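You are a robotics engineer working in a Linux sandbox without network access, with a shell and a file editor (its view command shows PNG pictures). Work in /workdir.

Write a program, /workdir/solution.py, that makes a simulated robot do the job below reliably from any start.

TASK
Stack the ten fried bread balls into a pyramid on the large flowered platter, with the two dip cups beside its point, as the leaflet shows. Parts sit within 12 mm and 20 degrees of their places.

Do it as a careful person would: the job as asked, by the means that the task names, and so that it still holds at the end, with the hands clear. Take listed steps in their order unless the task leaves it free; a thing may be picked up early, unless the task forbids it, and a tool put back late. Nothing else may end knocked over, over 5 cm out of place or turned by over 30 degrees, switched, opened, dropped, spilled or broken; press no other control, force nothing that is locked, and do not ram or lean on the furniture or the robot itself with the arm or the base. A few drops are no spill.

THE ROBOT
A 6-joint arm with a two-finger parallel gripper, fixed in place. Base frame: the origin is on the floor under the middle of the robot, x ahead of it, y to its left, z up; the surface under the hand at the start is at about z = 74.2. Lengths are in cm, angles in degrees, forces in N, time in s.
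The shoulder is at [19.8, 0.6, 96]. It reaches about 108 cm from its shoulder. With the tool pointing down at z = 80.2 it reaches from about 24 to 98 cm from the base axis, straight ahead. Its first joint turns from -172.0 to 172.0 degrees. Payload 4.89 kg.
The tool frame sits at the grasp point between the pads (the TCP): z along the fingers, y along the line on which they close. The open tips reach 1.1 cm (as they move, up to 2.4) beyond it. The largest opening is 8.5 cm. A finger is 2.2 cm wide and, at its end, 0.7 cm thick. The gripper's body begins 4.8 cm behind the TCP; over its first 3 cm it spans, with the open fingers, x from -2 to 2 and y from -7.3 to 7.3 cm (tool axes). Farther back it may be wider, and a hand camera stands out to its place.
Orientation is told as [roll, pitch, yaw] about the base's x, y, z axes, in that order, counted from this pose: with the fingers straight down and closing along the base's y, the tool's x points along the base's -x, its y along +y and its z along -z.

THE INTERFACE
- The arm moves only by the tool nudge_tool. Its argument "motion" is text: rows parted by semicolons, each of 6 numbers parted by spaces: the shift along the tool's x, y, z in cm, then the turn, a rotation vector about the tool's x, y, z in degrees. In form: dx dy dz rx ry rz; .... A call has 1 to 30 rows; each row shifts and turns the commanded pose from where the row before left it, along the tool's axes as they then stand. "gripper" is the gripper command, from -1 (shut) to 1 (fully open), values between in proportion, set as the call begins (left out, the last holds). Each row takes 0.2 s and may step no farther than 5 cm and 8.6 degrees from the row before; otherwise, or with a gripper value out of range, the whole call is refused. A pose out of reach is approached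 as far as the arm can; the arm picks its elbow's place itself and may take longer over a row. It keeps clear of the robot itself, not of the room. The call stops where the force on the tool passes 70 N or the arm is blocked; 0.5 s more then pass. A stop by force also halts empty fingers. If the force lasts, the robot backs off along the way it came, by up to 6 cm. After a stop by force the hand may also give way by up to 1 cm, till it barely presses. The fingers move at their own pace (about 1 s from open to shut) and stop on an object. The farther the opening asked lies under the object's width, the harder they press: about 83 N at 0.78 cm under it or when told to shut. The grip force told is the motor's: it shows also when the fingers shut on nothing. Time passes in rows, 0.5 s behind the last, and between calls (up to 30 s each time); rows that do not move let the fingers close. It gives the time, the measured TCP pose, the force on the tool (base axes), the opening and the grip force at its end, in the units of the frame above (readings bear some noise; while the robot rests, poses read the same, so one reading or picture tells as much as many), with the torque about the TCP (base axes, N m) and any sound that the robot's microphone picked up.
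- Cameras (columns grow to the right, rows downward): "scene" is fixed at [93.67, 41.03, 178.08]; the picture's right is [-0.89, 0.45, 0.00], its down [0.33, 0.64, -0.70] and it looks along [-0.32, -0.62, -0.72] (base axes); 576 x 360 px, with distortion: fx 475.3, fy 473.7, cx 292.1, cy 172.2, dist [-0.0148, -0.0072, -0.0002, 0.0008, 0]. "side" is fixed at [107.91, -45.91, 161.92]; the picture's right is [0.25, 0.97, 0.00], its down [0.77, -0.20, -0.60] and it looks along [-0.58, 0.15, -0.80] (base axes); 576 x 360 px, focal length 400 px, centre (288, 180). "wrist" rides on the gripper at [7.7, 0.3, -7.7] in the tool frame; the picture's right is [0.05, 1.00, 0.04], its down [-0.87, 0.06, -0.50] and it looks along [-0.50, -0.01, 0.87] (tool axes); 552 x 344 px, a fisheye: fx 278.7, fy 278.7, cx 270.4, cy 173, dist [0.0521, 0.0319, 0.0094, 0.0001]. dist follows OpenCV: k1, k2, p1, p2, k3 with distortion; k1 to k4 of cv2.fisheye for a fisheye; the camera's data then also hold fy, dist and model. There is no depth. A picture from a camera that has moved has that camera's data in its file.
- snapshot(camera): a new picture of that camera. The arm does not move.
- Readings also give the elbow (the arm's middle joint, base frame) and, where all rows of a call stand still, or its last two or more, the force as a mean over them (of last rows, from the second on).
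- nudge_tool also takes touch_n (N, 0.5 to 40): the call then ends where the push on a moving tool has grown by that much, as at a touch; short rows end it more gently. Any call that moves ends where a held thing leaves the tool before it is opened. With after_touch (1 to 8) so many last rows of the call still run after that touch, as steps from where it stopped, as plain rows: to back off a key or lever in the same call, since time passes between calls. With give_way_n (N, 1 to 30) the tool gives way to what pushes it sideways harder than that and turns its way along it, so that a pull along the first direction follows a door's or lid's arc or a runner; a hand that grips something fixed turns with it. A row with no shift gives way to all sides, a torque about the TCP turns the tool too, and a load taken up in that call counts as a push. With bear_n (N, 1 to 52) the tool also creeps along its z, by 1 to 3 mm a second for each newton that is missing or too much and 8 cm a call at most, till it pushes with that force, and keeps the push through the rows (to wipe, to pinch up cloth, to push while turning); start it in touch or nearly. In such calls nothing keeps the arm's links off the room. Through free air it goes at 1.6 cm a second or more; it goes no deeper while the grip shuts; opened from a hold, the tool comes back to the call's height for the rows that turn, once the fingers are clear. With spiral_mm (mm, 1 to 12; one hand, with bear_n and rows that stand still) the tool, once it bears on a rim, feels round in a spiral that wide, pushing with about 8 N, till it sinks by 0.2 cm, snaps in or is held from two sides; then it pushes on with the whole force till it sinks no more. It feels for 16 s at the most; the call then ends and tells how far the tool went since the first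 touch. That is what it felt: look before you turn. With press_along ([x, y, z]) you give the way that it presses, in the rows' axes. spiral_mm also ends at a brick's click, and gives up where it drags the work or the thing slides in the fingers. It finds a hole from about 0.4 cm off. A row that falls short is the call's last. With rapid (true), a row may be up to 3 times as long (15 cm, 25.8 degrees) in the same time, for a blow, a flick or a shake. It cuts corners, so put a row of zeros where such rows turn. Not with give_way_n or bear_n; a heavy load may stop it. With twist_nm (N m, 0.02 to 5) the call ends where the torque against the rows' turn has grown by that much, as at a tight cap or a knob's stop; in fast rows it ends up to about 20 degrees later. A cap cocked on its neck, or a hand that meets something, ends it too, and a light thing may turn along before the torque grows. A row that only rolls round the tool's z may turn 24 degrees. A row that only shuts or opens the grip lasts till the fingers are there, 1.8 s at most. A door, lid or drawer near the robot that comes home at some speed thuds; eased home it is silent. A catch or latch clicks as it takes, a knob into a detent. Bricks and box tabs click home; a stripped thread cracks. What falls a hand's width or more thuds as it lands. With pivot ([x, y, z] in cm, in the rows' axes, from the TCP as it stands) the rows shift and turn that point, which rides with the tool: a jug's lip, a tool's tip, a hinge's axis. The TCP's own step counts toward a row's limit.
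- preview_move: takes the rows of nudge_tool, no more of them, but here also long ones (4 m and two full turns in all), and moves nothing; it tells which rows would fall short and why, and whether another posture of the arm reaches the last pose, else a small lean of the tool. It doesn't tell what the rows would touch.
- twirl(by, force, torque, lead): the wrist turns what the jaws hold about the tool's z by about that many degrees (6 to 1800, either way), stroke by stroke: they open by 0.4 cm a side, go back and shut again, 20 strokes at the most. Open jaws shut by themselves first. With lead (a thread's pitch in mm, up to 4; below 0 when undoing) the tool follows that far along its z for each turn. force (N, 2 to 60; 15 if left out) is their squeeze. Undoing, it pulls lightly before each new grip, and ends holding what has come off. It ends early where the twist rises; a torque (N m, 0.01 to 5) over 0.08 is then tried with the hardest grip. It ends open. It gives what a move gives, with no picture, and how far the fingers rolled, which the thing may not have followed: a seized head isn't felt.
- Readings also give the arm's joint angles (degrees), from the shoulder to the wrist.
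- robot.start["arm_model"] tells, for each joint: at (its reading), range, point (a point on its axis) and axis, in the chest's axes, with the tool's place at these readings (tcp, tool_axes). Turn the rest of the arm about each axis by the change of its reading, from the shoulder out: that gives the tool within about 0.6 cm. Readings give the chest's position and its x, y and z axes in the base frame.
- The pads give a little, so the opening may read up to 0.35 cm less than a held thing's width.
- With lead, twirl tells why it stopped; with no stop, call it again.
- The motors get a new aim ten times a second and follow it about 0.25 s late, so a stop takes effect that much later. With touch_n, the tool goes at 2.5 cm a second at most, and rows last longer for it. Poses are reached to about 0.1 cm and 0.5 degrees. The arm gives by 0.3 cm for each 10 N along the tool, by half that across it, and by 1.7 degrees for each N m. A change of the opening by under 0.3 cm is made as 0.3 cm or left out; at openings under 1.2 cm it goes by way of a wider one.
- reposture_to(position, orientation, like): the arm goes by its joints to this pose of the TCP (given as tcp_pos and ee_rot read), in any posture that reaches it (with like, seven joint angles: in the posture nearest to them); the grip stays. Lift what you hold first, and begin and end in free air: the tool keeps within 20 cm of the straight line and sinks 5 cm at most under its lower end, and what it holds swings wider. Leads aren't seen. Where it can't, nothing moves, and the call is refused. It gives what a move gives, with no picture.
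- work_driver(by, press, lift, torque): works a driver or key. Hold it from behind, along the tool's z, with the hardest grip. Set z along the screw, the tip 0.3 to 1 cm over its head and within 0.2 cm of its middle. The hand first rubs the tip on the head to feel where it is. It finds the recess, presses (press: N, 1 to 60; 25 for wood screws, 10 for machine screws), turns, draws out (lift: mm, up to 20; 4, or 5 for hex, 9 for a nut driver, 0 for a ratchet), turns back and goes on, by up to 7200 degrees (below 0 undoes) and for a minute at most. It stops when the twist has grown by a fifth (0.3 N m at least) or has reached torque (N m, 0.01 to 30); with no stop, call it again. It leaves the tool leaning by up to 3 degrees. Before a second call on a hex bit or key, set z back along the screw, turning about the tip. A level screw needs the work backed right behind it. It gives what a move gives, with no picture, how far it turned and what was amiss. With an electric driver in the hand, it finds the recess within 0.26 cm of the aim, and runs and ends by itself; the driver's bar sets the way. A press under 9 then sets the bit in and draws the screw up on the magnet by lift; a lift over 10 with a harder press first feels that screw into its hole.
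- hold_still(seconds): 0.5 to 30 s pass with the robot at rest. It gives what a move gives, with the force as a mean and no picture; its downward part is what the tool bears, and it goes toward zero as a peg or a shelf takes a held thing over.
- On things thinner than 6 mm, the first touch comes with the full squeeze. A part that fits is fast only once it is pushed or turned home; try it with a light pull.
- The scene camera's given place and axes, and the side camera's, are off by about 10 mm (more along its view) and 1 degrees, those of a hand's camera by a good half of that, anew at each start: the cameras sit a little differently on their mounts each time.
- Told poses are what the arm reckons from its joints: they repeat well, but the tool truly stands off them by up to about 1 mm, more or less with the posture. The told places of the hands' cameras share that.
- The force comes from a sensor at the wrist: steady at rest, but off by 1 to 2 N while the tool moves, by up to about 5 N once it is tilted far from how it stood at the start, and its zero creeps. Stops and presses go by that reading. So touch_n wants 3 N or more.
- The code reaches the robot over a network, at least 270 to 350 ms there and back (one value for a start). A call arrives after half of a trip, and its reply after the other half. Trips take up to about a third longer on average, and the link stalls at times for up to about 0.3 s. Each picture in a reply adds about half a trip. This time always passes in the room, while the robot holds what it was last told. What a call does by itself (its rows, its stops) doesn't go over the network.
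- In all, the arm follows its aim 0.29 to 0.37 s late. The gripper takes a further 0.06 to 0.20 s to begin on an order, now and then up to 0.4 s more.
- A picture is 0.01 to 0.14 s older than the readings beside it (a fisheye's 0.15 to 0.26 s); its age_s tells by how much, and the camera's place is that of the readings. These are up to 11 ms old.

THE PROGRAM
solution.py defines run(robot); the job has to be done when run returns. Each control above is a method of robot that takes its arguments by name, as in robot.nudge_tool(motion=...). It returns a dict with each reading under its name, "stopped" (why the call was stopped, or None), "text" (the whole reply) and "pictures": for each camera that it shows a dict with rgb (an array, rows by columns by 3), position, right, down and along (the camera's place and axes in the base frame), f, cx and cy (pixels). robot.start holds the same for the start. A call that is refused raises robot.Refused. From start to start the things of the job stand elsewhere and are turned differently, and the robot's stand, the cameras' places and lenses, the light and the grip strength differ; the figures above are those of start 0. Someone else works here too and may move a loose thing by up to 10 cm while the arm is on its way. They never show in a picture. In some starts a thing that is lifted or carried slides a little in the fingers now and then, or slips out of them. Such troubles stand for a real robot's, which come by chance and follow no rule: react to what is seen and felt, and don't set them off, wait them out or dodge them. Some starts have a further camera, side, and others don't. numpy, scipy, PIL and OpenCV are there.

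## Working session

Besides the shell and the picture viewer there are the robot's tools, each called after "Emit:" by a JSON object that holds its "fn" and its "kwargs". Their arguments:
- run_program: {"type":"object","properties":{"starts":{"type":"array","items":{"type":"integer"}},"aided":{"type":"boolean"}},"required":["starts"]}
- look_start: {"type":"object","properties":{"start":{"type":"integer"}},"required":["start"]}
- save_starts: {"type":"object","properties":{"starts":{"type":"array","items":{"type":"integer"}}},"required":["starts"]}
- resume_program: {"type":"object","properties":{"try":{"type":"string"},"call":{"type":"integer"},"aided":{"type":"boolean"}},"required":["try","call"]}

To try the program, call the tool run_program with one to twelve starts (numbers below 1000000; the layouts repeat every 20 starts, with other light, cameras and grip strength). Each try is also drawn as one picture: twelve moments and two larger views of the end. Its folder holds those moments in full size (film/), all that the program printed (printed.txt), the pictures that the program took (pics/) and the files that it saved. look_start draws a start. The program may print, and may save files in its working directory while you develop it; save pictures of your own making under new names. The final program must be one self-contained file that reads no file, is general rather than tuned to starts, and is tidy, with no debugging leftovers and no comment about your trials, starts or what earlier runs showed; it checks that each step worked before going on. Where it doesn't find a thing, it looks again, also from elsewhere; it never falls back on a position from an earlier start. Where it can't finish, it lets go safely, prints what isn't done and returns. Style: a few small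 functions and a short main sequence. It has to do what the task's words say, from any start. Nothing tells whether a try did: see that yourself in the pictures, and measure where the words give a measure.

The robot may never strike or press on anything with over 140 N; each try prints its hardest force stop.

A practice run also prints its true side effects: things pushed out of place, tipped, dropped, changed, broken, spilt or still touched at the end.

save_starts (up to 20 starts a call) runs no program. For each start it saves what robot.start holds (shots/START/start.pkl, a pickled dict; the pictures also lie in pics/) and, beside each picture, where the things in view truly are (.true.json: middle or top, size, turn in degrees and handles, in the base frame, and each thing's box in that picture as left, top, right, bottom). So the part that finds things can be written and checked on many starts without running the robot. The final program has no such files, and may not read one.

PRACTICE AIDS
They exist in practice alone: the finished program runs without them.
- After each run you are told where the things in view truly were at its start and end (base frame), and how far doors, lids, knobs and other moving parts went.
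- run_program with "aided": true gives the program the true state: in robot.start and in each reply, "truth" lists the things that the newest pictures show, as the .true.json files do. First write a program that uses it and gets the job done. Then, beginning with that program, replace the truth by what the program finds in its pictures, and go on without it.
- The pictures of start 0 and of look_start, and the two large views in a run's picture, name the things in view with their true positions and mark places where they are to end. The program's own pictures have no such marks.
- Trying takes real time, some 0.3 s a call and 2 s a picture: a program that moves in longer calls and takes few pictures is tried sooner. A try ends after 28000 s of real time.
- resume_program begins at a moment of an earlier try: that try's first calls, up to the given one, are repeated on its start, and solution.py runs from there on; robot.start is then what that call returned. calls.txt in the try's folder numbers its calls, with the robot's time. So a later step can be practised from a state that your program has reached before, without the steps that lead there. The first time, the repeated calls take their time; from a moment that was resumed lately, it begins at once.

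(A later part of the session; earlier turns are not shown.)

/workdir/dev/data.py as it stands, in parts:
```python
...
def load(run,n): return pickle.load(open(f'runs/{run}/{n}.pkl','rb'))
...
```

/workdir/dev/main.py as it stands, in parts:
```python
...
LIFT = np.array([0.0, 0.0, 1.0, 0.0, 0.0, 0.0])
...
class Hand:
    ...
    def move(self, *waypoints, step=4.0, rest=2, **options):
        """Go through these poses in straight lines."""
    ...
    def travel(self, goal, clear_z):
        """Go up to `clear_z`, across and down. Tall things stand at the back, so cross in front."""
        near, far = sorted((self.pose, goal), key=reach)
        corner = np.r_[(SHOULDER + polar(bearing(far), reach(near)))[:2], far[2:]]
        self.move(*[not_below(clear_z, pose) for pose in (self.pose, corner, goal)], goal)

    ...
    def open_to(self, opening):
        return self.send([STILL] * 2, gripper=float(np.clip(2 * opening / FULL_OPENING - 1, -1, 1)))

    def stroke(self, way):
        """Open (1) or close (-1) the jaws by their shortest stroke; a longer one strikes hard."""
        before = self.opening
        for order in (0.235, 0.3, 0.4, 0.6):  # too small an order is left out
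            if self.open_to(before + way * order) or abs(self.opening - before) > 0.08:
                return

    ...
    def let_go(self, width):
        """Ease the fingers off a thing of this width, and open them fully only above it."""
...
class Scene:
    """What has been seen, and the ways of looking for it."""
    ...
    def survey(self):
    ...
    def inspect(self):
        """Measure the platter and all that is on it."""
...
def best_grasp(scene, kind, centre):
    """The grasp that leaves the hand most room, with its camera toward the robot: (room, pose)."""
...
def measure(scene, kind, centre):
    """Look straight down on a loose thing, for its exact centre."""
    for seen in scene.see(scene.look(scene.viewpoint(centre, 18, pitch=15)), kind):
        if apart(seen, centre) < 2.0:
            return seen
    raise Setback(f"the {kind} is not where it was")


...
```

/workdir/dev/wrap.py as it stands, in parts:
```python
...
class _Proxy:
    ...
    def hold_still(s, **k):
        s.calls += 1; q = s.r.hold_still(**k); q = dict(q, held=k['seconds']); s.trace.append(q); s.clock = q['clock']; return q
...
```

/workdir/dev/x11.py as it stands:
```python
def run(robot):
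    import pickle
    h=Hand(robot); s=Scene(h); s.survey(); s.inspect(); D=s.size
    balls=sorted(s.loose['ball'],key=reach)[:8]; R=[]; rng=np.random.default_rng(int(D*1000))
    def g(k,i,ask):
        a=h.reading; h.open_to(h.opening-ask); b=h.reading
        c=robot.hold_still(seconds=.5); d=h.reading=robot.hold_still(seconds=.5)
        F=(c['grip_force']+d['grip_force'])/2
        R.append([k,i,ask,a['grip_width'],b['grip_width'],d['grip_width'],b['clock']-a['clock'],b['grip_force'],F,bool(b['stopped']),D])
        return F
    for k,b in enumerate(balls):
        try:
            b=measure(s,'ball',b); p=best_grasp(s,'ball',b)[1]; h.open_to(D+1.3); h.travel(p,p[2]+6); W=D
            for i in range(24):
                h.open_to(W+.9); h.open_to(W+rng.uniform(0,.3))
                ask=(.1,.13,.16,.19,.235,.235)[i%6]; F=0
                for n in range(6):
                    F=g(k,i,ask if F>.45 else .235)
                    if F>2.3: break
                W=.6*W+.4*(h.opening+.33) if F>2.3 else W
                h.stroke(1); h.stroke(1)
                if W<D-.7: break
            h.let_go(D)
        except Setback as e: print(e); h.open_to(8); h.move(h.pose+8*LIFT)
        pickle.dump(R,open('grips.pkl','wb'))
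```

```bash
cd /workdir; python - <<'E'
import pickle,numpy as np,glob
for st in (129,75):
    R=np.array(pickle.load(open(f'runs/064_start{st}/grips.pkl','rb')),float)
    for k in (0,1):
        print('start',st,'ball',k)
        for i in np.unique(R[R[:,0]==k,1]):
            S=R[(R[:,0]==k)&(R[:,1]==i)]; D=S[0,10]
            S=S[(abs(S[:,3]-S[:,5])>.01)|(S[:,9]>0)]
            print('  %d'%(100*(S[0,3]-D)),' '.join('%s%.0f%s:%.1f%s'%('[%d]'%(100*r[2]) if r[2]<.2 else '',100*(r[5]-D),'!' if r[9] else '',r[8],'(%.0f/%.0f)'%(100*(r[4]-D),r[7]) if abs(r[4]-r[5])>.04 else '') for r in S))
E
```

```text
start 129 ball 0
  13 -17:0.9
  24 -4:0.7 -31:1.4 [13]-41!:4.2(-21/8)
  0 -27:1.2 [16]-41:2.0 [16]-51!:1.4(-31/2) [16]-65!:2.2(30/0) [16]-72!:0.7(-55/7) [16]-92!:4.4(-72/4)
  -3 -31:0.2 -61:0.8 [19]-85:1.9 [19]-106!:3.4(-85/5)
  -37 -65:0.1 -89:1.2 -109:3.5
  -50 -78:0.9 -99:2.0 -116!:1.5(-106/6) -133:4.2
start 129 ball 1
  30 3:0.9
  24 -4:0.9 [13]-10!:1.1(61/1) [13]-31:2.7(-38/2)
  7 -17:1.8 [16]-27!:0.1(-10/6) -48:1.8
  17 -10:0.1 -24!:0.3(-17/1) -48:1.9 [19]-61!:2.0(-48/6) [19]-72!:1.0 [19]-78!:1.4
  17 -17:0.2 -44:0.1 -72:1.0 -92:2.5
  -16 -48:0.1 -72:0.9 -92:2.5
  -6 -38:0.1 -65:0.3 -89:1.9
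  -20 -51:0.1 -75:1.0
  -26 -55:0.1 -78:1.8
  -43 -72:0.6(-68/1) [19]-92:2.7
  -23 -55:0.0 -78:1.4 -99:3.0
  -43 -72:1.0(-68/0) -92:2.6
  -37 -65:0.4 -85:2.1(-89/2) [10]-89:1.2 [10]-85:1.7 [10]-89:1.4(-85/2)
  -47 -75:0.8
  -47 -72:1.2 [16]-75!:0.5(-41/1) -92!:1.7(-85/4) [16]-99!:2.6(-68/2)
  -60 -85:1.5 [19]-95!:1.5(-89/6) [19]-106!:2.5(-78/8)
  -54 -85:0.7 -106:2.5
  -67 -92:1.5 -112:3.1
start 75 ball 0
  35 6:0.6
  15 -14:0.9 [13]-21!:0.6 [13]-37!:1.7(-17/5)
  0 -24:1.1 [16]-37!:1.2(22/1) [16]-50!:1.2 [16]-69!:2.8(-44/8)
  12 -21:0.1 -44:1.1(-50/1) [19]-60!:1.8(28/1) [19]-80!:2.4(-30/1)
  0 -33:0.0 -57:1.3 -77:2.9
  0 -33:0.0 -57:1.0 -77:2.5
  -20 -50:0.2 -60!:1.1
  -23 -53:0.9 [13]-77:2.0
  -16 -44:0.8 [16]-53!:0.5(-44/4) [16]-60!:0.9(-66/1) [16]-69!:1.8(-57/8)
  -13 -41:0.6 [19]-66:1.6 [19]-77!:2.1(-33/1) [19]-102!:5.0(-17/1)
  -32 -57:0.7 -77:2.2 -96:4.5
  -29 -57:0.9 -86:3.2
  -36 -60:1.1
  -52 -69!:1.6 [13]-86!:3.0(-53/10)
  -23 -53:0.8 [16]-66!:1.6(19/1) [16]-69!:1.4(-44/2)
  -49 -73:2.0 [19]-80!:1.2 [19]-102!:3.4(-69/10)
  -40 -69:0.8 -80!:1.1(-86/0) -96!:1.8 -116:3.5
  -49 -77:0.4 -102:1.9 -122:3.8
start 75 ball 1
  22 -5:0.5 -37:2.1
  31 3:0.1 -24:1.1
  22 -5:0.8(-1/1) [16]-30:1.9(-24/2) [16]-50!:2.5(-17/8)
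  19 -8:1.1 [19]-33:1.5 [19]-53:3.2
  -4 -37:1.9 -60:3.6
  -16 -50:3.0
  -4 -33:1.2
  15 -14:0.6 [13]-50:2.7
  -13 -44!:2.0(-1/1) [16]-53!:2.8(-44/6)
  0 -30:1.3 [19]-50:2.4
  12 -17:0.8 -33!:0.8(-37/0) -57:2.6
  -16 -44:1.1 -73:2.7
  6 -21:0.7
  0 -30:0.9 [13]-37!:0.8
  3 -24:0.9 [16]-37!:0.8(51/0) [16]-73:3.1
  -29 -66:1.8 [19]-80:4.2
  -52 -73:3.2
  -13 -41:1.1 -66:2.2 -93:5.2(-89/5)
  -52 -80:3.6
  -20 -44:0.9
  -23 -50:1.3 [16]-60!:1.2 [16]-80:3.1
  -20 -50:1.1 [19]-73:2.3 [19]-93:3.9
  -40 -66!:1.1(-60/2) -93:4.0
  -40 -77!:2.0(-53/3) -96:4.2
```

```bash
cd /workdir && python - <<'E'
import pickle,numpy as np,glob
A=np.array(pickle.load(open('runs/062_start129/air.pkl','rb')))
for ask in (.21,.235,.34,.45):
    S=A[abs(A[:,0]-A[:,1]-ask)<.003]; S=S[np.argsort(S[:,1])]
    print(ask,' '.join(sorted({'%.3f>%.2f'%(r[1],r[3]) + ('x' if r[0]==r[3] else '') for r in S if 5.2<r[1]})))
import matplotlib; matplotlib.use('Agg'); import matplotlib.pyplot as P
f,ax=P.subplots(3,2,figsize=(16,10))
for a,fn in zip(ax.ravel(),sorted(glob.glob('runs/064*/grips.pkl'))):
    R=np.array(pickle.load(open(fn,'rb')),float); F0=np.r_[0,R[:-1,8]]*np.r_[0,R[1:,1]==R[:-1,1]]
    m=F0>.45; j=np.random.normal(0,.005,m.sum()); S=R[m]
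    c=np.where(S[:,9]>0,'r',np.where(abs(S[:,3]-S[:,5])<.02,'0.7','b'))
    a.scatter(F0[m],S[:,2]+j,c=c,s=12)
    m=(F0<=.45)&((R[:,8]>.45)|(R[:,9]>0)); S=R[m]
    a.scatter(S[:,8],.29+np.random.normal(0,.008,m.sum()),c=np.where(S[:,9]>0,'r','b'),s=12); a.set_title(fn)
P.tight_layout(); P.savefig('dev/z.png',dpi=80)
E
```

```text
0.21 5.840>6.05x 6.110>6.05 6.320>6.53x 6.420>6.32 6.560>6.77x 6.620>6.53
0.235 5.205>5.13 5.205>5.17 5.345>5.24 5.375>5.27 5.375>5.30 5.475>5.41 5.475>5.44 5.515>5.44 5.615>5.58 5.645>5.61 5.685>5.61 5.745>5.71 5.815>5.71 5.815>5.75 5.915>5.85 5.955>5.88 5.955>5.92 6.085>5.98 6.085>6.05 6.125>6.05 6.255>6.15 6.295>6.19 6.365>6.32 6.395>6.32 6.395>6.36 6.535>6.49 6.535>6.77x 6.565>6.53 6.595>6.53
0.34 5.240>5.27 5.370>5.41 5.410>5.47 5.540>5.58 5.640>5.71 5.750>5.75 5.810>5.88 5.980>5.98 6.020>6.09 6.150>6.15 6.260>6.32 6.320>6.36 6.430>6.49
0.45 5.300>5.37 5.360>5.41 5.530>5.61 5.700>5.75 5.740>5.81 5.940>5.98 6.110>6.15 6.150>6.19 6.180>6.15 6.350>6.39Traceback (most recent call last):
  File "<stdin>", line 6, in <module>
ModuleNotFoundError: No module named 'matplotlib'
```

View /workdir/dev/z.png

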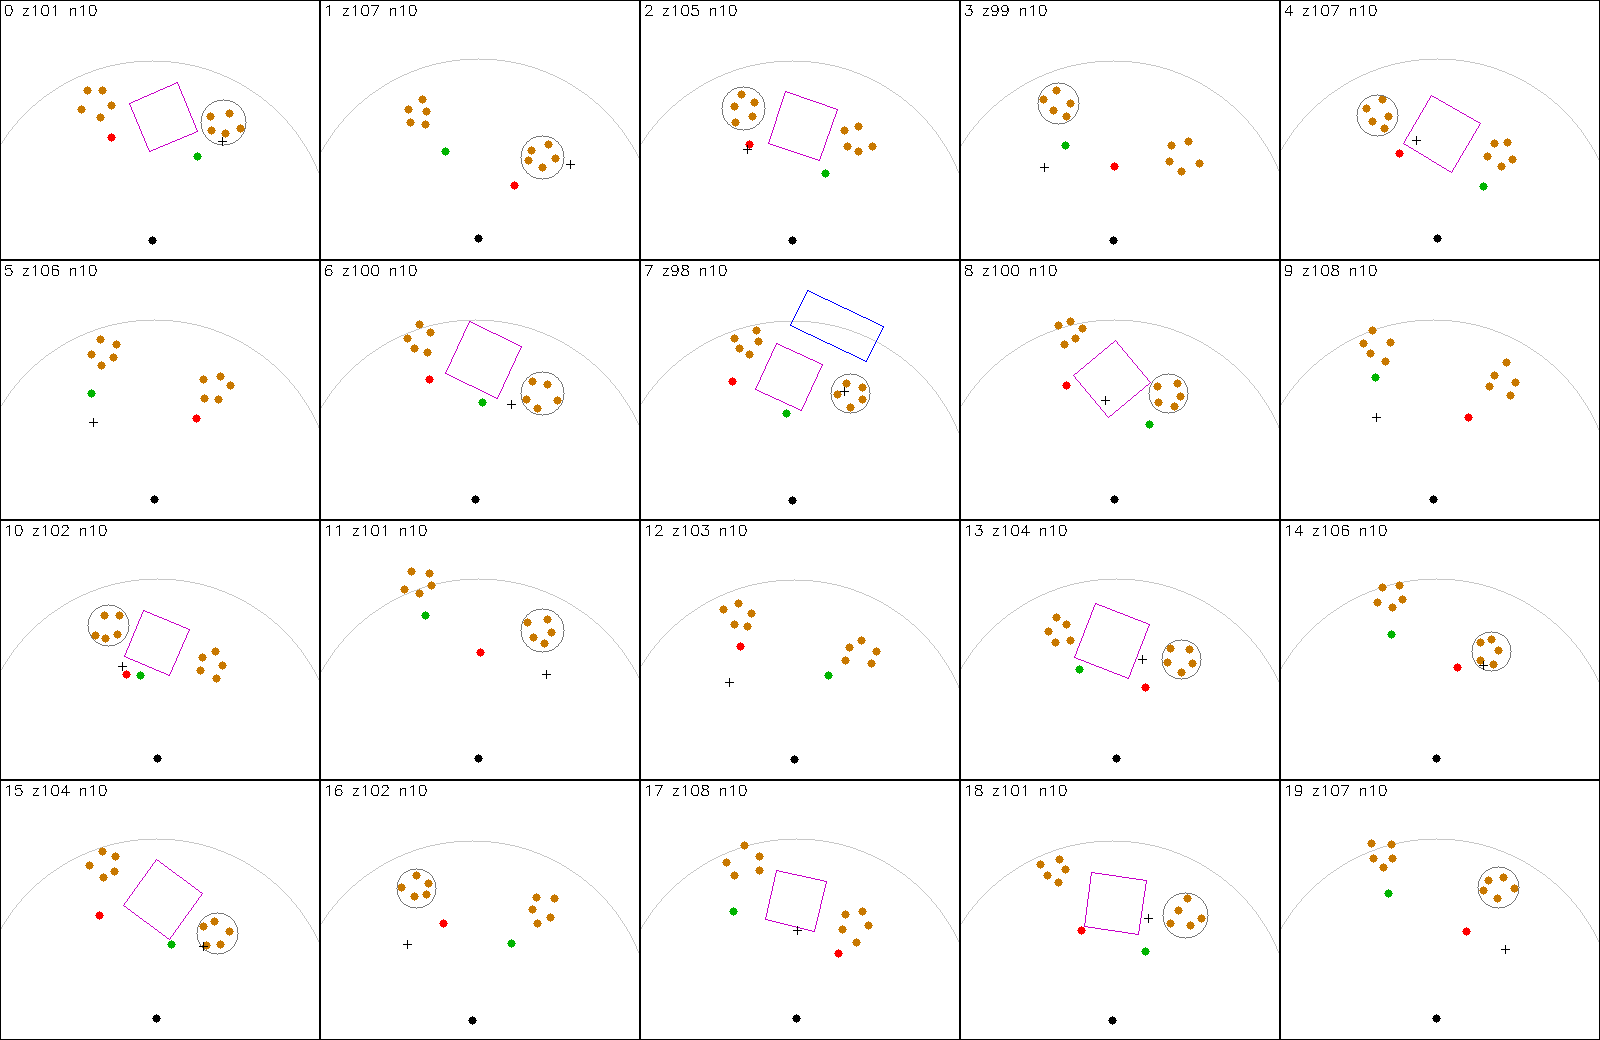

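```bash
cd /workdir; cut -c1-330 runs/032_start63/log.txt | head -8; cut -c1-330 runs/032_start75/log.txt | head -8
sed -e 's/ask=(.1,.13,.16,.19,.235,.235)\[i%6\]/ask=(.22,.235,.25,.27,.3,.34)[(i+k)%6]/' -e 's/ask if F>.45 else .235/ask/' -e 's/if F>2.3: break/if F>1.9: break/' -e 's/if F>2.3 else/if F>1.9 else/' -e 's/range(24)/range(30)/' dev/x11.py > dev/x12.py; cat dev/main.py dev/x12.py > solution.py
```

```text
D 4.75
ask 0.27 one 1 | -0.06 -0.10!:4 -0.26:2.6 | -0.03 0.17!:1 -0.20:2.0 | -0.06 0.20!:1 -0.23:2.6 | -0.00 0.27!:1 -0.20:2.0 | -0.03 0.04:0 -0.20:2.4 | -0.10 -0.10!:4 -0.29:2.4 t 1.8
ask 0.34 one 1 | -0.00 -0.06!:0 -0.23:0.8 | -0.00 -0.20:0 -0.23:11.4 | -0.00 -0.16!:4 -0.23:1.8 | -0.03 0.10!:2 -0.29:2.5 | -0.00 -0.20!:4 -0.26:1.9 | -0.03 -0.23!:3 -0.26:1.7 t 2.0
ask 0.22 one 1 | -0.06 -0.26:3 -0.26:2.9 | -0.03 -0.23:2 -0.23:2.4 | -0.03 -0.23:2 -0.23:2.1 | -0.03 -0.23:2 -0.23:1.7 | -0.00 -0.23:2 -0.23:1.8 | -0.00 -0.20:2 -0.20:2.0 t 1.8
ask 0.22 one 0 | -0.06 -0.23:3 -0.23:2.7 | -0.03 -0.23:2 -0.20:2.3 | -0.00 -0.20:3 -0.20:2.5 | -0.03 -0.23:2 -0.23:2.6 | -0.00 -0.20:2 -0.20:2.5 | -0.06 -0.23:3 -0.23:2.8 t 1.6
ask 0.38 one 1 | -0.03 -0.20!:5 -0.36:2.6 | -0.03 -0.23!:5 -0.29:2.3 | -0.03 -0.46:4 -0.46:4.0 | -0.03 0.33!:2 -0.36:2.6 | -0.03 -0.26!:4 -0.29:2.3 | -0.06 -0.20!:7 -0.36:2.3 t 2.1
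ask 0.38 one 0 | -0.03 -0.16!:2 -0.36:4.4 | -0.03 -0.06!:1 -0.29:3.1 | -0.06 0.46!:1 -0.39:3.7 | -0.06 -0.23!:1 -0.39:0.1 | -0.06 -0.23!:5 -0.39:3.0 | -0.10 -0.20!:0 -0.43:3.3 t 2.3
air 0.08>0.00,0.00 0.10>0.00,0.00 0.12>0.00,0.00 0.14>0.00,0.00 0.16>0.00,0.00 0.18>0.00,0.00 0.20>0.26,0.26 0.22>0.26,0.26 0.24>0.26,0.26 0.28>0.26,0.26 0.32>0.33,0.33 0.36>0.33,0.33 0.38>0.40,0.40 0.40>0.40,0.40 0.42>0.40,0.40 0.46>0.47,0.47 0.50>0.47,0.47
D 4.69
ask 0.27 one 1 | -0.05 -0.37:2 -0.37:2.3 | -0.05 -0.30!:1 -0.30:1.3 | -0.08 -0.24!:1 -0.24:0.6 | -0.05 -0.41:2 -0.41:1.9 | -0.14 -0.44:2 -0.44:2.0 | -0.05 -0.24!:0 -0.24:0.5 t 1.9
ask 0.34 one 1 | -0.05 -0.44:3 -0.44:2.7 | -0.05 -0.33!:3 -0.37:1.2 | -0.05 -0.50:2 -0.50:2.5 | -0.08 -0.53:3 -0.53:2.6 | -0.05 -0.41:2 -0.41:1.8 | -0.05 -0.41:2 -0.41:1.6 t 1.9
ask 0.22 one 1 | -0.08 -0.33:1 -0.33:1.6 | -0.01 -0.30:1 -0.30:1.4 | -0.08 -0.33:2 -0.33:1.3 | -0.05 -0.30:1 -0.30:1.4 | -0.08 -0.33:1 -0.33:1.5 | -0.05 -0.30:1 -0.30:1.5 t 1.8
ask 0.22 one 0 | -0.08 -0.33:2 -0.33:2.4 | -0.01 -0.24:1 -0.24:2.0 | -0.05 -0.30:2 -0.30:2.5 | -0.08 -0.33:2 -0.33:2.4 | -0.01 -0.21:2 -0.24:2.4 | -0.05 -0.30:2 -0.30:1.9 t 1.9
ask 0.38 one 1 | -0.08 -0.57:4 -0.57:3.5 | -0.08 -0.30!:7 -0.41:1.9 | -0.08 -0.37!:2 -0.37:1.2 | -0.05 -0.57:4 -0.57:3.4 | -0.05 -0.37!:1 -0.37:1.0 | -0.08 -0.50:2 -0.50:1.5 t 1.9
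ask 0.38 one 0 | -0.08 -0.41!:1 -0.41:1.2 | -0.05 -0.33!:3 -0.37:1.0 | -0.08 -0.50:2 -0.50:2.1 | -0.14 -0.50!:1 -0.44:1.7 | -0.08 -0.57:2 -0.53:2.5 | -0.08 -0.30!:6 -0.37:1.0 t 1.8
air 0.08>0.00,0.00 0.10>0.00,0.00 0.12>0.00,0.00 0.14>0.00,0.00 0.16>0.00,0.00 0.18>0.00,0.00 0.20>0.33,0.33 0.22>0.33,0.33 0.24>0.33,0.33 0.28>0.33,0.33 0.32>0.33,0.33 0.36>0.33,0.33 0.38>0.40,0.40 0.40>0.40,0.40 0.42>0.40,0.40 0.46>0.40,0.40 0.50>0.53,0.53
```

Emit:
{"fn": "run_program", "kwargs": {"starts": [129,63,75,46,91,81], "aided": true}}

```text
start 129: the program ran to its end; ended at 3902 s after 2597 calls; force stops 0; side effects: fried ball broken; fried ball broken; picture: runs/065_start129/film.png
truly, at the start (base frame, cm): fried bread ball middle [32.8, -66.7, 77.2], turned 2.0 degrees; fried bread ball middle [83.5, -25.1, 77.2], turned -39.0 degrees; fried bread ball middle [43.4, -68.1, 77.2], turned -111.0 degrees; fried bread ball middle [93.4, -21.0, 77.2], turned -20.0 degrees; fried bread ball middle [41.5, -59.4, 77.2], turned 117.0 degrees; fried bread ball middle [90.5, -13.7, 77.2], turned -57.0 degrees; fried bread ball middle [38.1, -54.7, 77.2], turned -96.0 degrees; fried bread ball middle [84.5, -13.6, 77.2], turned 162.0 degrees; fried bread ball middle [28.6, -60.9, 77.2], turned -143.0 degrees; fried bread ball middle [77.3, -17.7, 77.2], turned 58.0 degrees; tomato sauce cup middle [30.8, -37.0, 76.1], turned 106.0 degrees; mint chutney cup middle [72.8, -9.3, 76.1], turned 141.0 degrees; large flowered platter middle [58.5, -37.8, 75.5], turned -155.0 degrees; steel draining plate middle [36.8, -62.1, 75.4], turned 35.0 degrees
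truly, at the end (base frame, cm): fried bread ball middle [33.0, -67.0, 77.2], turned -2.0 degrees; fried bread ball middle [83.7, -25.3, 77.2], turned -36.0 degrees; fried bread ball middle [43.6, -68.2, 77.2], turned -111.0 degrees; fried bread ball middle [93.4, -21.0, 77.2], turned -20.0 degrees; fried bread ball middle [41.6, -59.6, 77.2], turned 115.0 degrees; fried bread ball middle [90.5, -13.7, 77.2], turned -57.0 degrees; fried bread ball middle [38.3, -54.8, 77.2], turned -96.0 degrees; fried bread ball middle [84.7, -13.9, 77.2], turned 164.0 degrees; fried bread ball middle [28.8, -61.0, 77.2], turned -145.0 degrees; fried bread ball middle [77.5, -17.9, 77.2], turned 54.0 degrees; tomato sauce cup middle [30.8, -37.0, 76.1], turned 106.0 degrees; mint chutney cup middle [72.8, -9.3, 76.1], turned 141.0 degrees; steel draining plate middle [86.4, -18.9, 75.4], turned 32.0 degrees; platter leaflet middle [84.4, -53.3, 87.1], turned -154.0 degrees; large flowered platter middle [58.5, -37.8, 75.5], turned -155.0 degrees; rice dumpling middle [122.1, -3.6, 76.6], turned -116.0 degrees

start 63: the program ran to its end; ended at 3892 s after 2646 calls; force stops 0; side effects: none; picture: runs/065_start63/film.png
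truly, at the start (base frame, cm): fried bread ball middle [12.2, -57.4, 75.8], turned -59.0 degrees; fried bread ball middle [74.0, -22.2, 75.8], turned 161.0 degrees; fried bread ball middle [24.1, -59.2, 75.8], turned -10.0 degrees; fried bread ball middle [83.2, -20.4, 75.8], turned 162.0 degrees; fried bread ball middle [27.6, -51.5, 75.8], turned 134.0 degrees; fried bread ball middle [83.6, -12.8, 75.8], turned -14.0 degrees; fried bread ball middle [21.6, -45.8, 75.8], turned 159.0 degrees; fried bread ball middle [76.1, -13.5, 75.8], turned -108.0 degrees; fried bread ball middle [14.1, -47.8, 75.8], turned -166.0 degrees; fried bread ball middle [69.9, -17.2, 75.8], turned 9.0 degrees; tomato sauce cup middle [35.5, -21.9, 74.7], turned 148.0 degrees; mint chutney cup middle [58.1, -8.3, 74.7], turned 107.0 degrees; steel draining plate middle [77.4, -17.8, 73.7], turned 29.0 degrees; large flowered platter middle [50.0, -35.9, 74.1], turned -114.0 degrees
truly, at the end (base frame, cm): fried bread ball middle [12.5, -57.5, 75.8], turned -63.0 degrees; fried bread ball middle [74.3, -22.3, 75.8], turned 171.0 degrees; fried bread ball middle [24.4, -59.6, 75.8], turned -9.0 degrees; fried bread ball middle [83.2, -20.4, 75.8], turned 162.0 degrees; fried bread ball middle [27.9, -51.7, 75.8], turned 141.0 degrees; fried bread ball middle [83.6, -12.8, 75.8], turned -14.0 degrees; fried bread ball middle [21.7, -45.8, 75.8], turned 166.0 degrees; fried bread ball middle [76.3, -13.5, 75.8], turned -105.0 degrees; fried bread ball middle [14.3, -47.8, 75.8], turned -159.0 degrees; fried bread ball middle [70.1, -17.3, 75.8], turned 3.0 degrees; tomato sauce cup middle [35.5, -21.9, 74.7], turned 148.0 degrees; mint chutney cup middle [58.1, -8.3, 74.7], turned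 107.0 degrees; steel draining plate middle [77.5, -17.9, 73.7], turned 29.0 degrees; large flowered platter middle [50.0, -35.9, 74.1], turned -114.0 degrees; platter leaflet middle [67.3, -59.8, 87.0], turned -143.0 degrees; rice dumpling middle [108.8, -1.8, 75.3], turned -111.0 degrees

start 75: the program ran to its end; ended at 2756 s after 1792 calls; force stops 0; side effects: fried ball broken; fried ball broken; fried ball broken; fried ball broken; fried ball broken; fried ball broken; picture: runs/065_start75/film.png
truly, at the start (base frame, cm): fried bread ball middle [38.1, -46.7, 77.0], turned -8.0 degrees; fried bread ball middle [89.4, -2.2, 77.0], turned 23.0 degrees; fried bread ball middle [44.8, -41.2, 77.0], turned -42.0 degrees; fried bread ball middle [93.7, 3.3, 77.0], turned 133.0 degrees; fried bread ball middle [43.9, -35.2, 77.0], turned -71.0 degrees; fried bread ball middle [88.7, 11.3, 77.0], turned 117.0 degrees; fried bread ball middle [34.4, -33.8, 77.0], turned -120.0 degrees; fried bread ball middle [81.3, 6.5, 77.0], turned 32.0 degrees; fried bread ball middle [32.7, -40.7, 77.0], turned 133.0 degrees; fried bread ball middle [82.4, 0.2, 77.0], turned -3.0 degrees; tomato sauce cup middle [63.4, 13.7, 76.0], turned 161.0 degrees; mint chutney cup middle [39.4, -17.3, 76.0], turned 120.0 degrees; steel draining plate middle [38.4, -40.6, 75.0], turned 64.0 degrees; large flowered platter middle [62.5, -19.3, 75.4], turned -142.0 degrees
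truly, at the end (base frame, cm): fried bread ball middle [38.3, -46.7, 77.0], turned -10.0 degrees; fried bread ball middle [89.4, -2.2, 77.0], turned 23.0 degrees; fried bread ball middle [45.0, -41.5, 77.0], turned -43.0 degrees; fried bread ball middle [93.7, 3.3, 77.0], turned 133.0 degrees; fried bread ball middle [44.2, -35.3, 77.0], turned -73.0 degrees; fried bread ball middle [88.8, 11.3, 77.0], turned 118.0 degrees; fried bread ball middle [34.5, -33.8, 77.0], turned -119.0 degrees; fried bread ball middle [81.5, 6.5, 77.0], turned 30.0 degrees; fried bread ball middle [32.8, -40.8, 77.0], turned 131.0 degrees; fried bread ball middle [82.5, 0.1, 77.0], turned -1.0 degrees; tomato sauce cup middle [63.4, 13.7, 76.0], turned 161.0 degrees; mint chutney cup middle [39.4, -17.3, 76.0], turned 120.0 degrees; steel draining plate middle [87.1, 3.0, 75.0], turned 57.0 degrees; rice dumpling middle [101.9, 38.2, 76.4], turned 157.0 degrees; rice dumpling middle [107.5, 35.4, 76.4], turned -79.0 degrees; rice dumpling middle [113.2, 32.6, 76.4], turned 45.0 degrees

start 46: the program ran to its end; ended at 3683 s after 2488 calls; force stops 0; side effects: fried ball broken; fried ball broken; fried ball broken; fried ball broken; fried ball broken; picture: runs/065_start46/film.png
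truly, at the start (base frame, cm): fried bread ball middle [33.8, -58.0, 77.0], turned 98.0 degrees; fried bread ball middle [91.0, -14.2, 77.0], turned -56.0 degrees; fried bread ball middle [43.0, -56.7, 77.0], turned 47.0 degrees; fried bread ball middle [97.0, -11.0, 77.0], turned 26.0 degrees; fried bread ball middle [47.7, -50.5, 77.0], turned -111.0 degrees; fried bread ball middle [93.2, -2.5, 77.0], turned 159.0 degrees; fried bread ball middle [40.3, -44.2, 77.0], turned 81.0 degrees; fried bread ball middle [87.2, -3.6, 77.0], turned 43.0 degrees; fried bread ball middle [34.1, -47.3, 77.0], turned 33.0 degrees; fried bread ball middle [82.4, -8.6, 77.0], turned 150.0 degrees; tomato sauce cup middle [70.1, -4.0, 75.9], turned -11.0 degrees; mint chutney cup middle [48.4, -23.2, 75.9], turned 172.0 degrees; large flowered platter middle [67.4, -32.7, 75.3], turned -140.0 degrees
truly, at the end (base frame, cm): fried bread ball middle [34.1, -58.6, 77.0], turned 91.0 degrees; fried bread ball middle [91.6, -14.3, 77.0], turned -57.0 degrees; fried bread ball middle [43.3, -57.2, 77.0], turned 46.0 degrees; fried bread ball middle [97.3, -11.1, 77.0], turned 26.0 degrees; fried bread ball middle [48.1, -51.0, 77.0], turned -118.0 degrees; fried bread ball middle [93.5, -2.6, 77.0], turned 159.0 degrees; fried bread ball middle [40.6, -44.6, 77.0], turned 90.0 degrees; fried bread ball middle [87.7, -3.7, 77.0], turned 50.0 degrees; fried bread ball middle [34.3, -47.6, 77.0], turned 32.0 degrees; fried bread ball middle [83.0, -8.8, 77.0], turned 146.0 degrees; tomato sauce cup middle [70.1, -4.0, 75.9], turned -11.0 degrees; mint chutney cup middle [48.4, -23.2, 75.9], turned 172.0 degrees; steel draining plate middle [90.1, -8.4, 75.0], turned 41.0 degrees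; large flowered platter middle [67.4, -32.7, 75.3], turned -140.0 degrees; rice dumpling middle [113.7, 19.8, 76.5], turned 156.0 degrees; platter leaflet middle [85.3, -56.4, 88.5], turned -142.0 degrees

start 91: the program ran to its end; ended at 3965 s after 2655 calls; force stops 0; side effects: none; picture: runs/065_start91/film.png
truly, at the start (base frame, cm): fried bread ball middle [63.2, -44.8, 76.4], turned -65.0 degrees; fried bread ball middle [100.9, 11.6, 76.4], turned -154.0 degrees; fried bread ball middle [69.8, -43.9, 76.4], turned -180.0 degrees; fried bread ball middle [103.2, 20.5, 76.4], turned -49.0 degrees; fried bread ball middle [70.0, -33.5, 76.4], turned 145.0 degrees; fried bread ball middle [94.8, 25.2, 76.4], turned -110.0 degrees; fried bread ball middle [61.9, -35.6, 76.4], turned -47.0 degrees; fried bread ball middle [91.8, 17.9, 76.4], turned 84.0 degrees; fried bread ball middle [58.5, -40.6, 76.4], turned 45.0 degrees; fried bread ball middle [94.8, 11.6, 76.4], turned -127.0 degrees; tomato sauce cup middle [58.4, -8.1, 75.3], turned 149.0 degrees; mint chutney cup middle [80.2, 16.2, 75.3], turned 63.0 degrees; steel draining plate middle [65.0, -40.7, 74.5], turned 67.0 degrees
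truly, at the end (base frame, cm): fried bread ball middle [63.2, -44.9, 76.4], turned -68.0 degrees; fried bread ball middle [100.9, 11.6, 76.4], turned -154.0 degrees; fried bread ball middle [69.9, -43.9, 76.4], turned 178.0 degrees; fried bread ball middle [103.3, 20.5, 76.4], turned -49.0 degrees; fried bread ball middle [70.0, -33.5, 76.4], turned 142.0 degrees; fried bread ball middle [94.8, 25.2, 76.4], turned -109.0 degrees; fried bread ball middle [61.9, -35.5, 76.4], turned -44.0 degrees; fried bread ball middle [91.8, 17.8, 76.4], turned 88.0 degrees; fried bread ball middle [58.5, -40.7, 76.4], turned 45.0 degrees; fried bread ball middle [94.9, 11.7, 76.4], turned -126.0 degrees; tomato sauce cup middle [58.4, -8.1, 75.3], turned 149.0 degrees; mint chutney cup middle [80.2, 16.2, 75.3], turned 63.0 degrees; steel draining plate middle [97.6, 17.5, 74.5], turned 84.0 degrees; rice dumpling middle [113.6, 49.3, 75.9], turned 167.0 degrees; rice dumpling middle [119.7, 47.5, 75.9], turned -69.0 degrees; rice dumpling middle [115.5, 55.5, 75.9], turned 136.0 degrees

start 81: the program ran to its end; ended at 2678 s after 1856 calls; force stops 0; side effects: fried ball broken; fried ball broken; fried ball broken; fried ball broken; fried ball broken; fried ball broken; picture: runs/065_start81/film.png
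truly, at the start (base frame, cm): fried bread ball middle [40.9, -42.9, 76.1], turned -135.0 degrees; fried bread ball middle [72.0, 18.1, 76.1], turned -158.0 degrees; fried bread ball middle [48.4, -40.5, 76.1], turned 159.0 degrees; fried bread ball middle [78.2, 19.3, 76.1], turned 65.0 degrees; fried bread ball middle [46.5, -31.4, 76.1], turned 77.0 degrees; fried bread ball middle [74.0, 27.3, 76.1], turned -33.0 degrees; fried bread ball middle [41.4, -29.2, 76.1], turned -31.0 degrees; fried bread ball middle [67.5, 27.0, 76.1], turned -156.0 degrees; fried bread ball middle [37.0, -36.0, 76.1], turned -93.0 degrees; fried bread ball middle [65.7, 19.4, 76.1], turned -34.0 degrees; tomato sauce cup middle [30.0, -21.1, 75.1], turned -136.0 degrees; mint chutney cup middle [50.9, 11.3, 75.1], turned 43.0 degrees; large flowered platter middle [57.9, -7.1, 74.5], turned -109.0 degrees; platter leaflet middle [82.5, -27.2, 86.4], turned -115.0 degrees; steel draining plate middle [42.0, -36.6, 74.4], turned 52.0 degrees
truly, at the end (base frame, cm): fried bread ball middle [40.9, -42.8, 76.1], turned -128.0 degrees; fried bread ball middle [72.0, 18.1, 76.1], turned -158.0 degrees; fried bread ball middle [48.5, -40.6, 76.1], turned 161.0 degrees; fried bread ball middle [78.2, 19.3, 76.1], turned 65.0 degrees; fried bread ball middle [46.7, -31.3, 76.1], turned 81.0 degrees; fried bread ball middle [74.0, 27.3, 76.1], turned -33.0 degrees; fried bread ball middle [41.6, -29.2, 76.1], turned -32.0 degrees; fried bread ball middle [67.5, 26.9, 76.1], turned -158.0 degrees; fried bread ball middle [37.1, -36.0, 76.1], turned -94.0 degrees; fried bread ball middle [66.1, 19.4, 76.1], turned -38.0 degrees; tomato sauce cup middle [30.0, -21.1, 75.1], turned -136.0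 degrees; mint chutney cup middle [50.9, 11.3, 75.1], turned 43.0 degrees; steel draining plate middle [72.0, 22.8, 74.4], turned 45.0 degrees; large flowered platter middle [57.9, -7.1, 74.5], turned -109.0 degrees; rice dumpling middle [90.7, 50.1, 75.7], turned 113.0 degrees; rice dumpling middle [102.2, 42.4, 75.7], turned 32.0 degrees
```

```bash
cd /workdir && cp dev/main.py solution.py; cat > dev/an.py <<'E'
import pickle,numpy as np,glob,sys
for f in sorted(glob.glob(f'/workdir/runs/{sys.argv[1]}*/grips.pkl')):
    R=np.array(pickle.load(open(f,'rb')),float); print(f.split('/')[-2],len(R))
    F0=np.r_[0,R[:-1,8]]*np.r_[0,R[1:,1]==R[:-1,1]]
    for nm,M in (('contact',F0>.45),('first',(F0<=.45)&((R[:,8]>.45)|(R[:,9]>0)))):
        print('  %8s'%nm,*['%.3f: %d/%d d%.2f |'%(a,R[M&(R[:,2]==a),9].sum(),(M&(R[:,2]==a)).sum(),np.median((R[:,3]-R[:,5])[M&(R[:,2]==a)])) for a in np.unique(R[M,2])])
E
python dev/an.py 065
```

```text
065_start129 513
   contact 0.220: 23/46 d0.18 | 0.235: 3/46 d0.20 | 0.250: 3/45 d0.21 | 0.270: 1/35 d0.23 | 0.300: 1/33 d0.27 | 0.340: 0/17 d0.27 |
     first 0.220: 0/39 d0.24 | 0.235: 1/40 d0.25 | 0.250: 0/40 d0.24 | 0.270: 0/40 d0.27 | 0.300: 2/40 d0.29 | 0.340: 9/43 d0.34 |
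065_start46 488
   contact 0.220: 10/45 d0.22 | 0.235: 4/48 d0.22 | 0.250: 1/42 d0.22 | 0.270: 0/42 d0.22 | 0.300: 0/34 d0.24 | 0.340: 0/26 d0.30 |
     first 0.220: 4/39 d0.26 | 0.235: 2/38 d0.26 | 0.250: 0/39 d0.26 | 0.270: 0/39 d0.26 | 0.300: 0/39 d0.29 | 0.340: 4/39 d0.34 |
065_start63 532
   contact 0.220: 5/41 d0.17 | 0.235: 2/46 d0.17 | 0.250: 15/43 d0.19 | 0.270: 34/44 d0.18 | 0.300: 21/36 d0.21 | 0.340: 24/29 d0.23 |
     first 0.220: 0/38 d0.24 | 0.235: 0/40 d0.23 | 0.250: 3/40 d0.24 | 0.270: 1/42 d0.24 | 0.300: 6/42 d0.26 | 0.340: 21/44 d0.29 |
065_start75 349
   contact 0.220: 3/26 d0.21 | 0.235: 7/32 d0.22 | 0.250: 12/34 d0.21 | 0.270: 14/35 d0.25 | 0.300: 1/13 d0.32 | 0.340: 8/21 d0.33 |
     first 0.220: 0/24 d0.27 | 0.235: 1/27 d0.27 | 0.250: 6/27 d0.26 | 0.270: 3/26 d0.27 | 0.300: 3/27 d0.32 | 0.340: 9/28 d0.36 |
065_start81 336
   contact 0.220: 0/24 d0.24 | 0.235: 0/24 d0.25 | 0.250: 3/16 d0.31 | 0.270: 2/17 d0.32 | 0.300: 3/16 d0.38 | 0.340: 5/22 d0.37 |
     first 0.220: 1/30 d0.26 | 0.235: 2/29 d0.28 | 0.250: 0/30 d0.31 | 0.270: 2/31 d0.31 | 0.300: 9/35 d0.36 | 0.340: 18/39 d0.32 |
065_start91 536
   contact 0.220: 23/34 d0.10 | 0.235: 17/31 d0.12 | 0.250: 8/24 d0.16 | 0.270: 1/25 d0.16 | 0.300: 0/21 d0.16 | 0.340: 0/18 d0.16 |
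     first 0.220: 6/40 d0.24 | 0.235: 4/40 d0.24 | 0.250: 1/40 d0.20 | 0.270: 0/40 d0.24 | 0.300: 0/40 d0.20 | 0.340: 12/40 d0.24 |
```

```bash
cd /workdir; python - <<'E'
import pickle,numpy as np,glob
for st in (129,46,75,81,63,91):
    Rs=[np.array(pickle.load(open(f'runs/{n}_start{st}/grips.pkl','rb')),float) for n in ('064','065')]
    R=np.vstack(Rs); F0=np.r_[0,R[:-1,8]]*np.r_[0,R[1:,1]==R[:-1,1]]
    d=R[:,3]-R[:,5]; ok=(F0>.45)&(R[:,9]==0)&(d>.08)&(R[:,2]>.2)
    k=np.median(((R[:,8]-F0)/np.maximum(d,.01))[ok]); dent=d-(R[:,8]-F0)/k
    print(st,'k %.1f'%k,'quiet',np.round(np.percentile(dent[ok],[5,50,95,100]),2))
    for nm,m in (('<.2',R[:,2]<.2),('.22-.235',(R[:,2]>.2)&(R[:,2]<.24)),('.25-.27',(R[:,2]>.24)&(R[:,2]<.28)),('>.28',R[:,2]>.28)):
        m=m&(F0>.45)&(R[:,9]>0)
        if m.sum(): print('   ',nm,m.sum(),np.round(np.percentile(dent[m],[25,50,75,90,100]),2))
E
```

```text
129 k 7.9 quiet [-0.11 -0.    0.12  0.21]
    <.2 112 [-0.    0.04  0.1   0.16  0.32]
    .22-.235 34 [0.03 0.08 0.15 0.18 0.29]
    .25-.27 4 [0.05 0.06 0.12 0.21 0.27]
    >.28 1 [0.17 0.17 0.17 0.17 0.17]
46 k 6.1 quiet [-0.14 -0.    0.16  0.28]
    <.2 102 [0.01 0.08 0.15 0.22 0.36]
    .22-.235 23 [0.01 0.17 0.27 0.31 0.37]
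    .25-.27 1 [0.16 0.16 0.16 0.16 0.16]
75 k 7.8 quiet [-0.12 -0.    0.11  0.22]
    <.2 84 [-0.01  0.04  0.09  0.14  0.27]
    .22-.235 20 [0.02 0.09 0.15 0.19 0.28]
    .25-.27 26 [0.07 0.12 0.18 0.21 0.35]
    >.28 9 [0.11 0.15 0.26 0.32 0.39]
81 k 8.8 quiet [-0.21  0.    0.11  0.19]
    <.2 40 [-0.02  0.04  0.13  0.24  0.39]
    .22-.235 3 [0.15 0.17 0.22 0.26 0.28]
    .25-.27 5 [0.06 0.13 0.19 0.21 0.22]
    >.28 8 [0.09 0.17 0.3  0.41 0.51]
63 k 8.1 quiet [-0.12  0.    0.12  0.36]
    <.2 140 [-0.07  0.    0.05  0.09  0.25]
    .22-.235 25 [-0.16 -0.04  0.    0.04  0.13]
    .25-.27 49 [-0.09 -0.01  0.06  0.09  0.18]
    >.28 45 [-0.13 -0.03  0.1   0.18  0.72]
91 k 15.0 quiet [-0.07  0.    0.07  0.11]
    <.2 72 [-0.01  0.01  0.04  0.06  0.14]
    .22-.235 62 [-0.01  0.02  0.04  0.06  0.15]
    .25-.27 9 [0.   0.02 0.04 0.06 0.1 ]
```

```bash
cd /workdir; cat > dev/x13.py <<'E'

def learn(self, width):
    self.open_to(width + 1.2)
    order, least = 0.12, []
    while len(least) < 8 and order < 0.4:
        before = self.opening
        self.open_to(before - order)
        if before - self.opening > 0.1:
            least.append(order)
            order -= 0.06
        order += 0.01
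    print('least',np.round(least,2),'%.3f'%np.mean(least))
    return np.mean(least)
def run(robot):
    import pickle
    h=Hand(robot); T=learn(h,4.4); h.open_to(8.5); s=Scene(h); s.survey(); s.inspect(); D=s.size; T=(T+learn(h,D))/2; h.open_to(8.5)
    balls=sorted(s.loose['ball'],key=reach)[:8]; R=[]; rng=np.random.default_rng(int(D*1000))
    def g(k,i,ask):
        a=h.reading; h.open_to(h.opening-ask-T); b=h.reading
        c=robot.hold_still(seconds=.5); d=h.reading=robot.hold_still(seconds=.5)
        F=(c['grip_force']+d['grip_force'])/2
        R.append([k,i,ask,a['grip_width'],b['grip_width'],d['grip_width'],b['clock']-a['clock'],b['grip_force'],F,bool(b['stopped']),D,c['grip_width']])
        return F
    for k,b in enumerate(balls):
        try:
            b=measure(s,'ball',b); p=best_grasp(s,'ball',b)[1]; h.open_to(D+1.3); h.travel(p,p[2]+6); W=D
            for i in range(30):
                h.open_to(W+.9); h.open_to(W+rng.uniform(0,.25))
                ask=(.005,.015,.025,.035,.05)[(i+k)%5]; F=0
                for n in range(6):
                    F=g(k,i,ask)
                    if F>1.9: break
                W=.6*W+.4*(h.opening+.33) if F>1.9 else W
                h.stroke(1); h.stroke(1)
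                if W<D-.7: break
            h.let_go(D)
        except Setback as e: print(e); h.open_to(8); h.move(h.pose+8*LIFT)
        pickle.dump(R,open('grips.pkl','wb'))
E
cat dev/main.py dev/x13.py > solution.py
```

```text
(no output)
```

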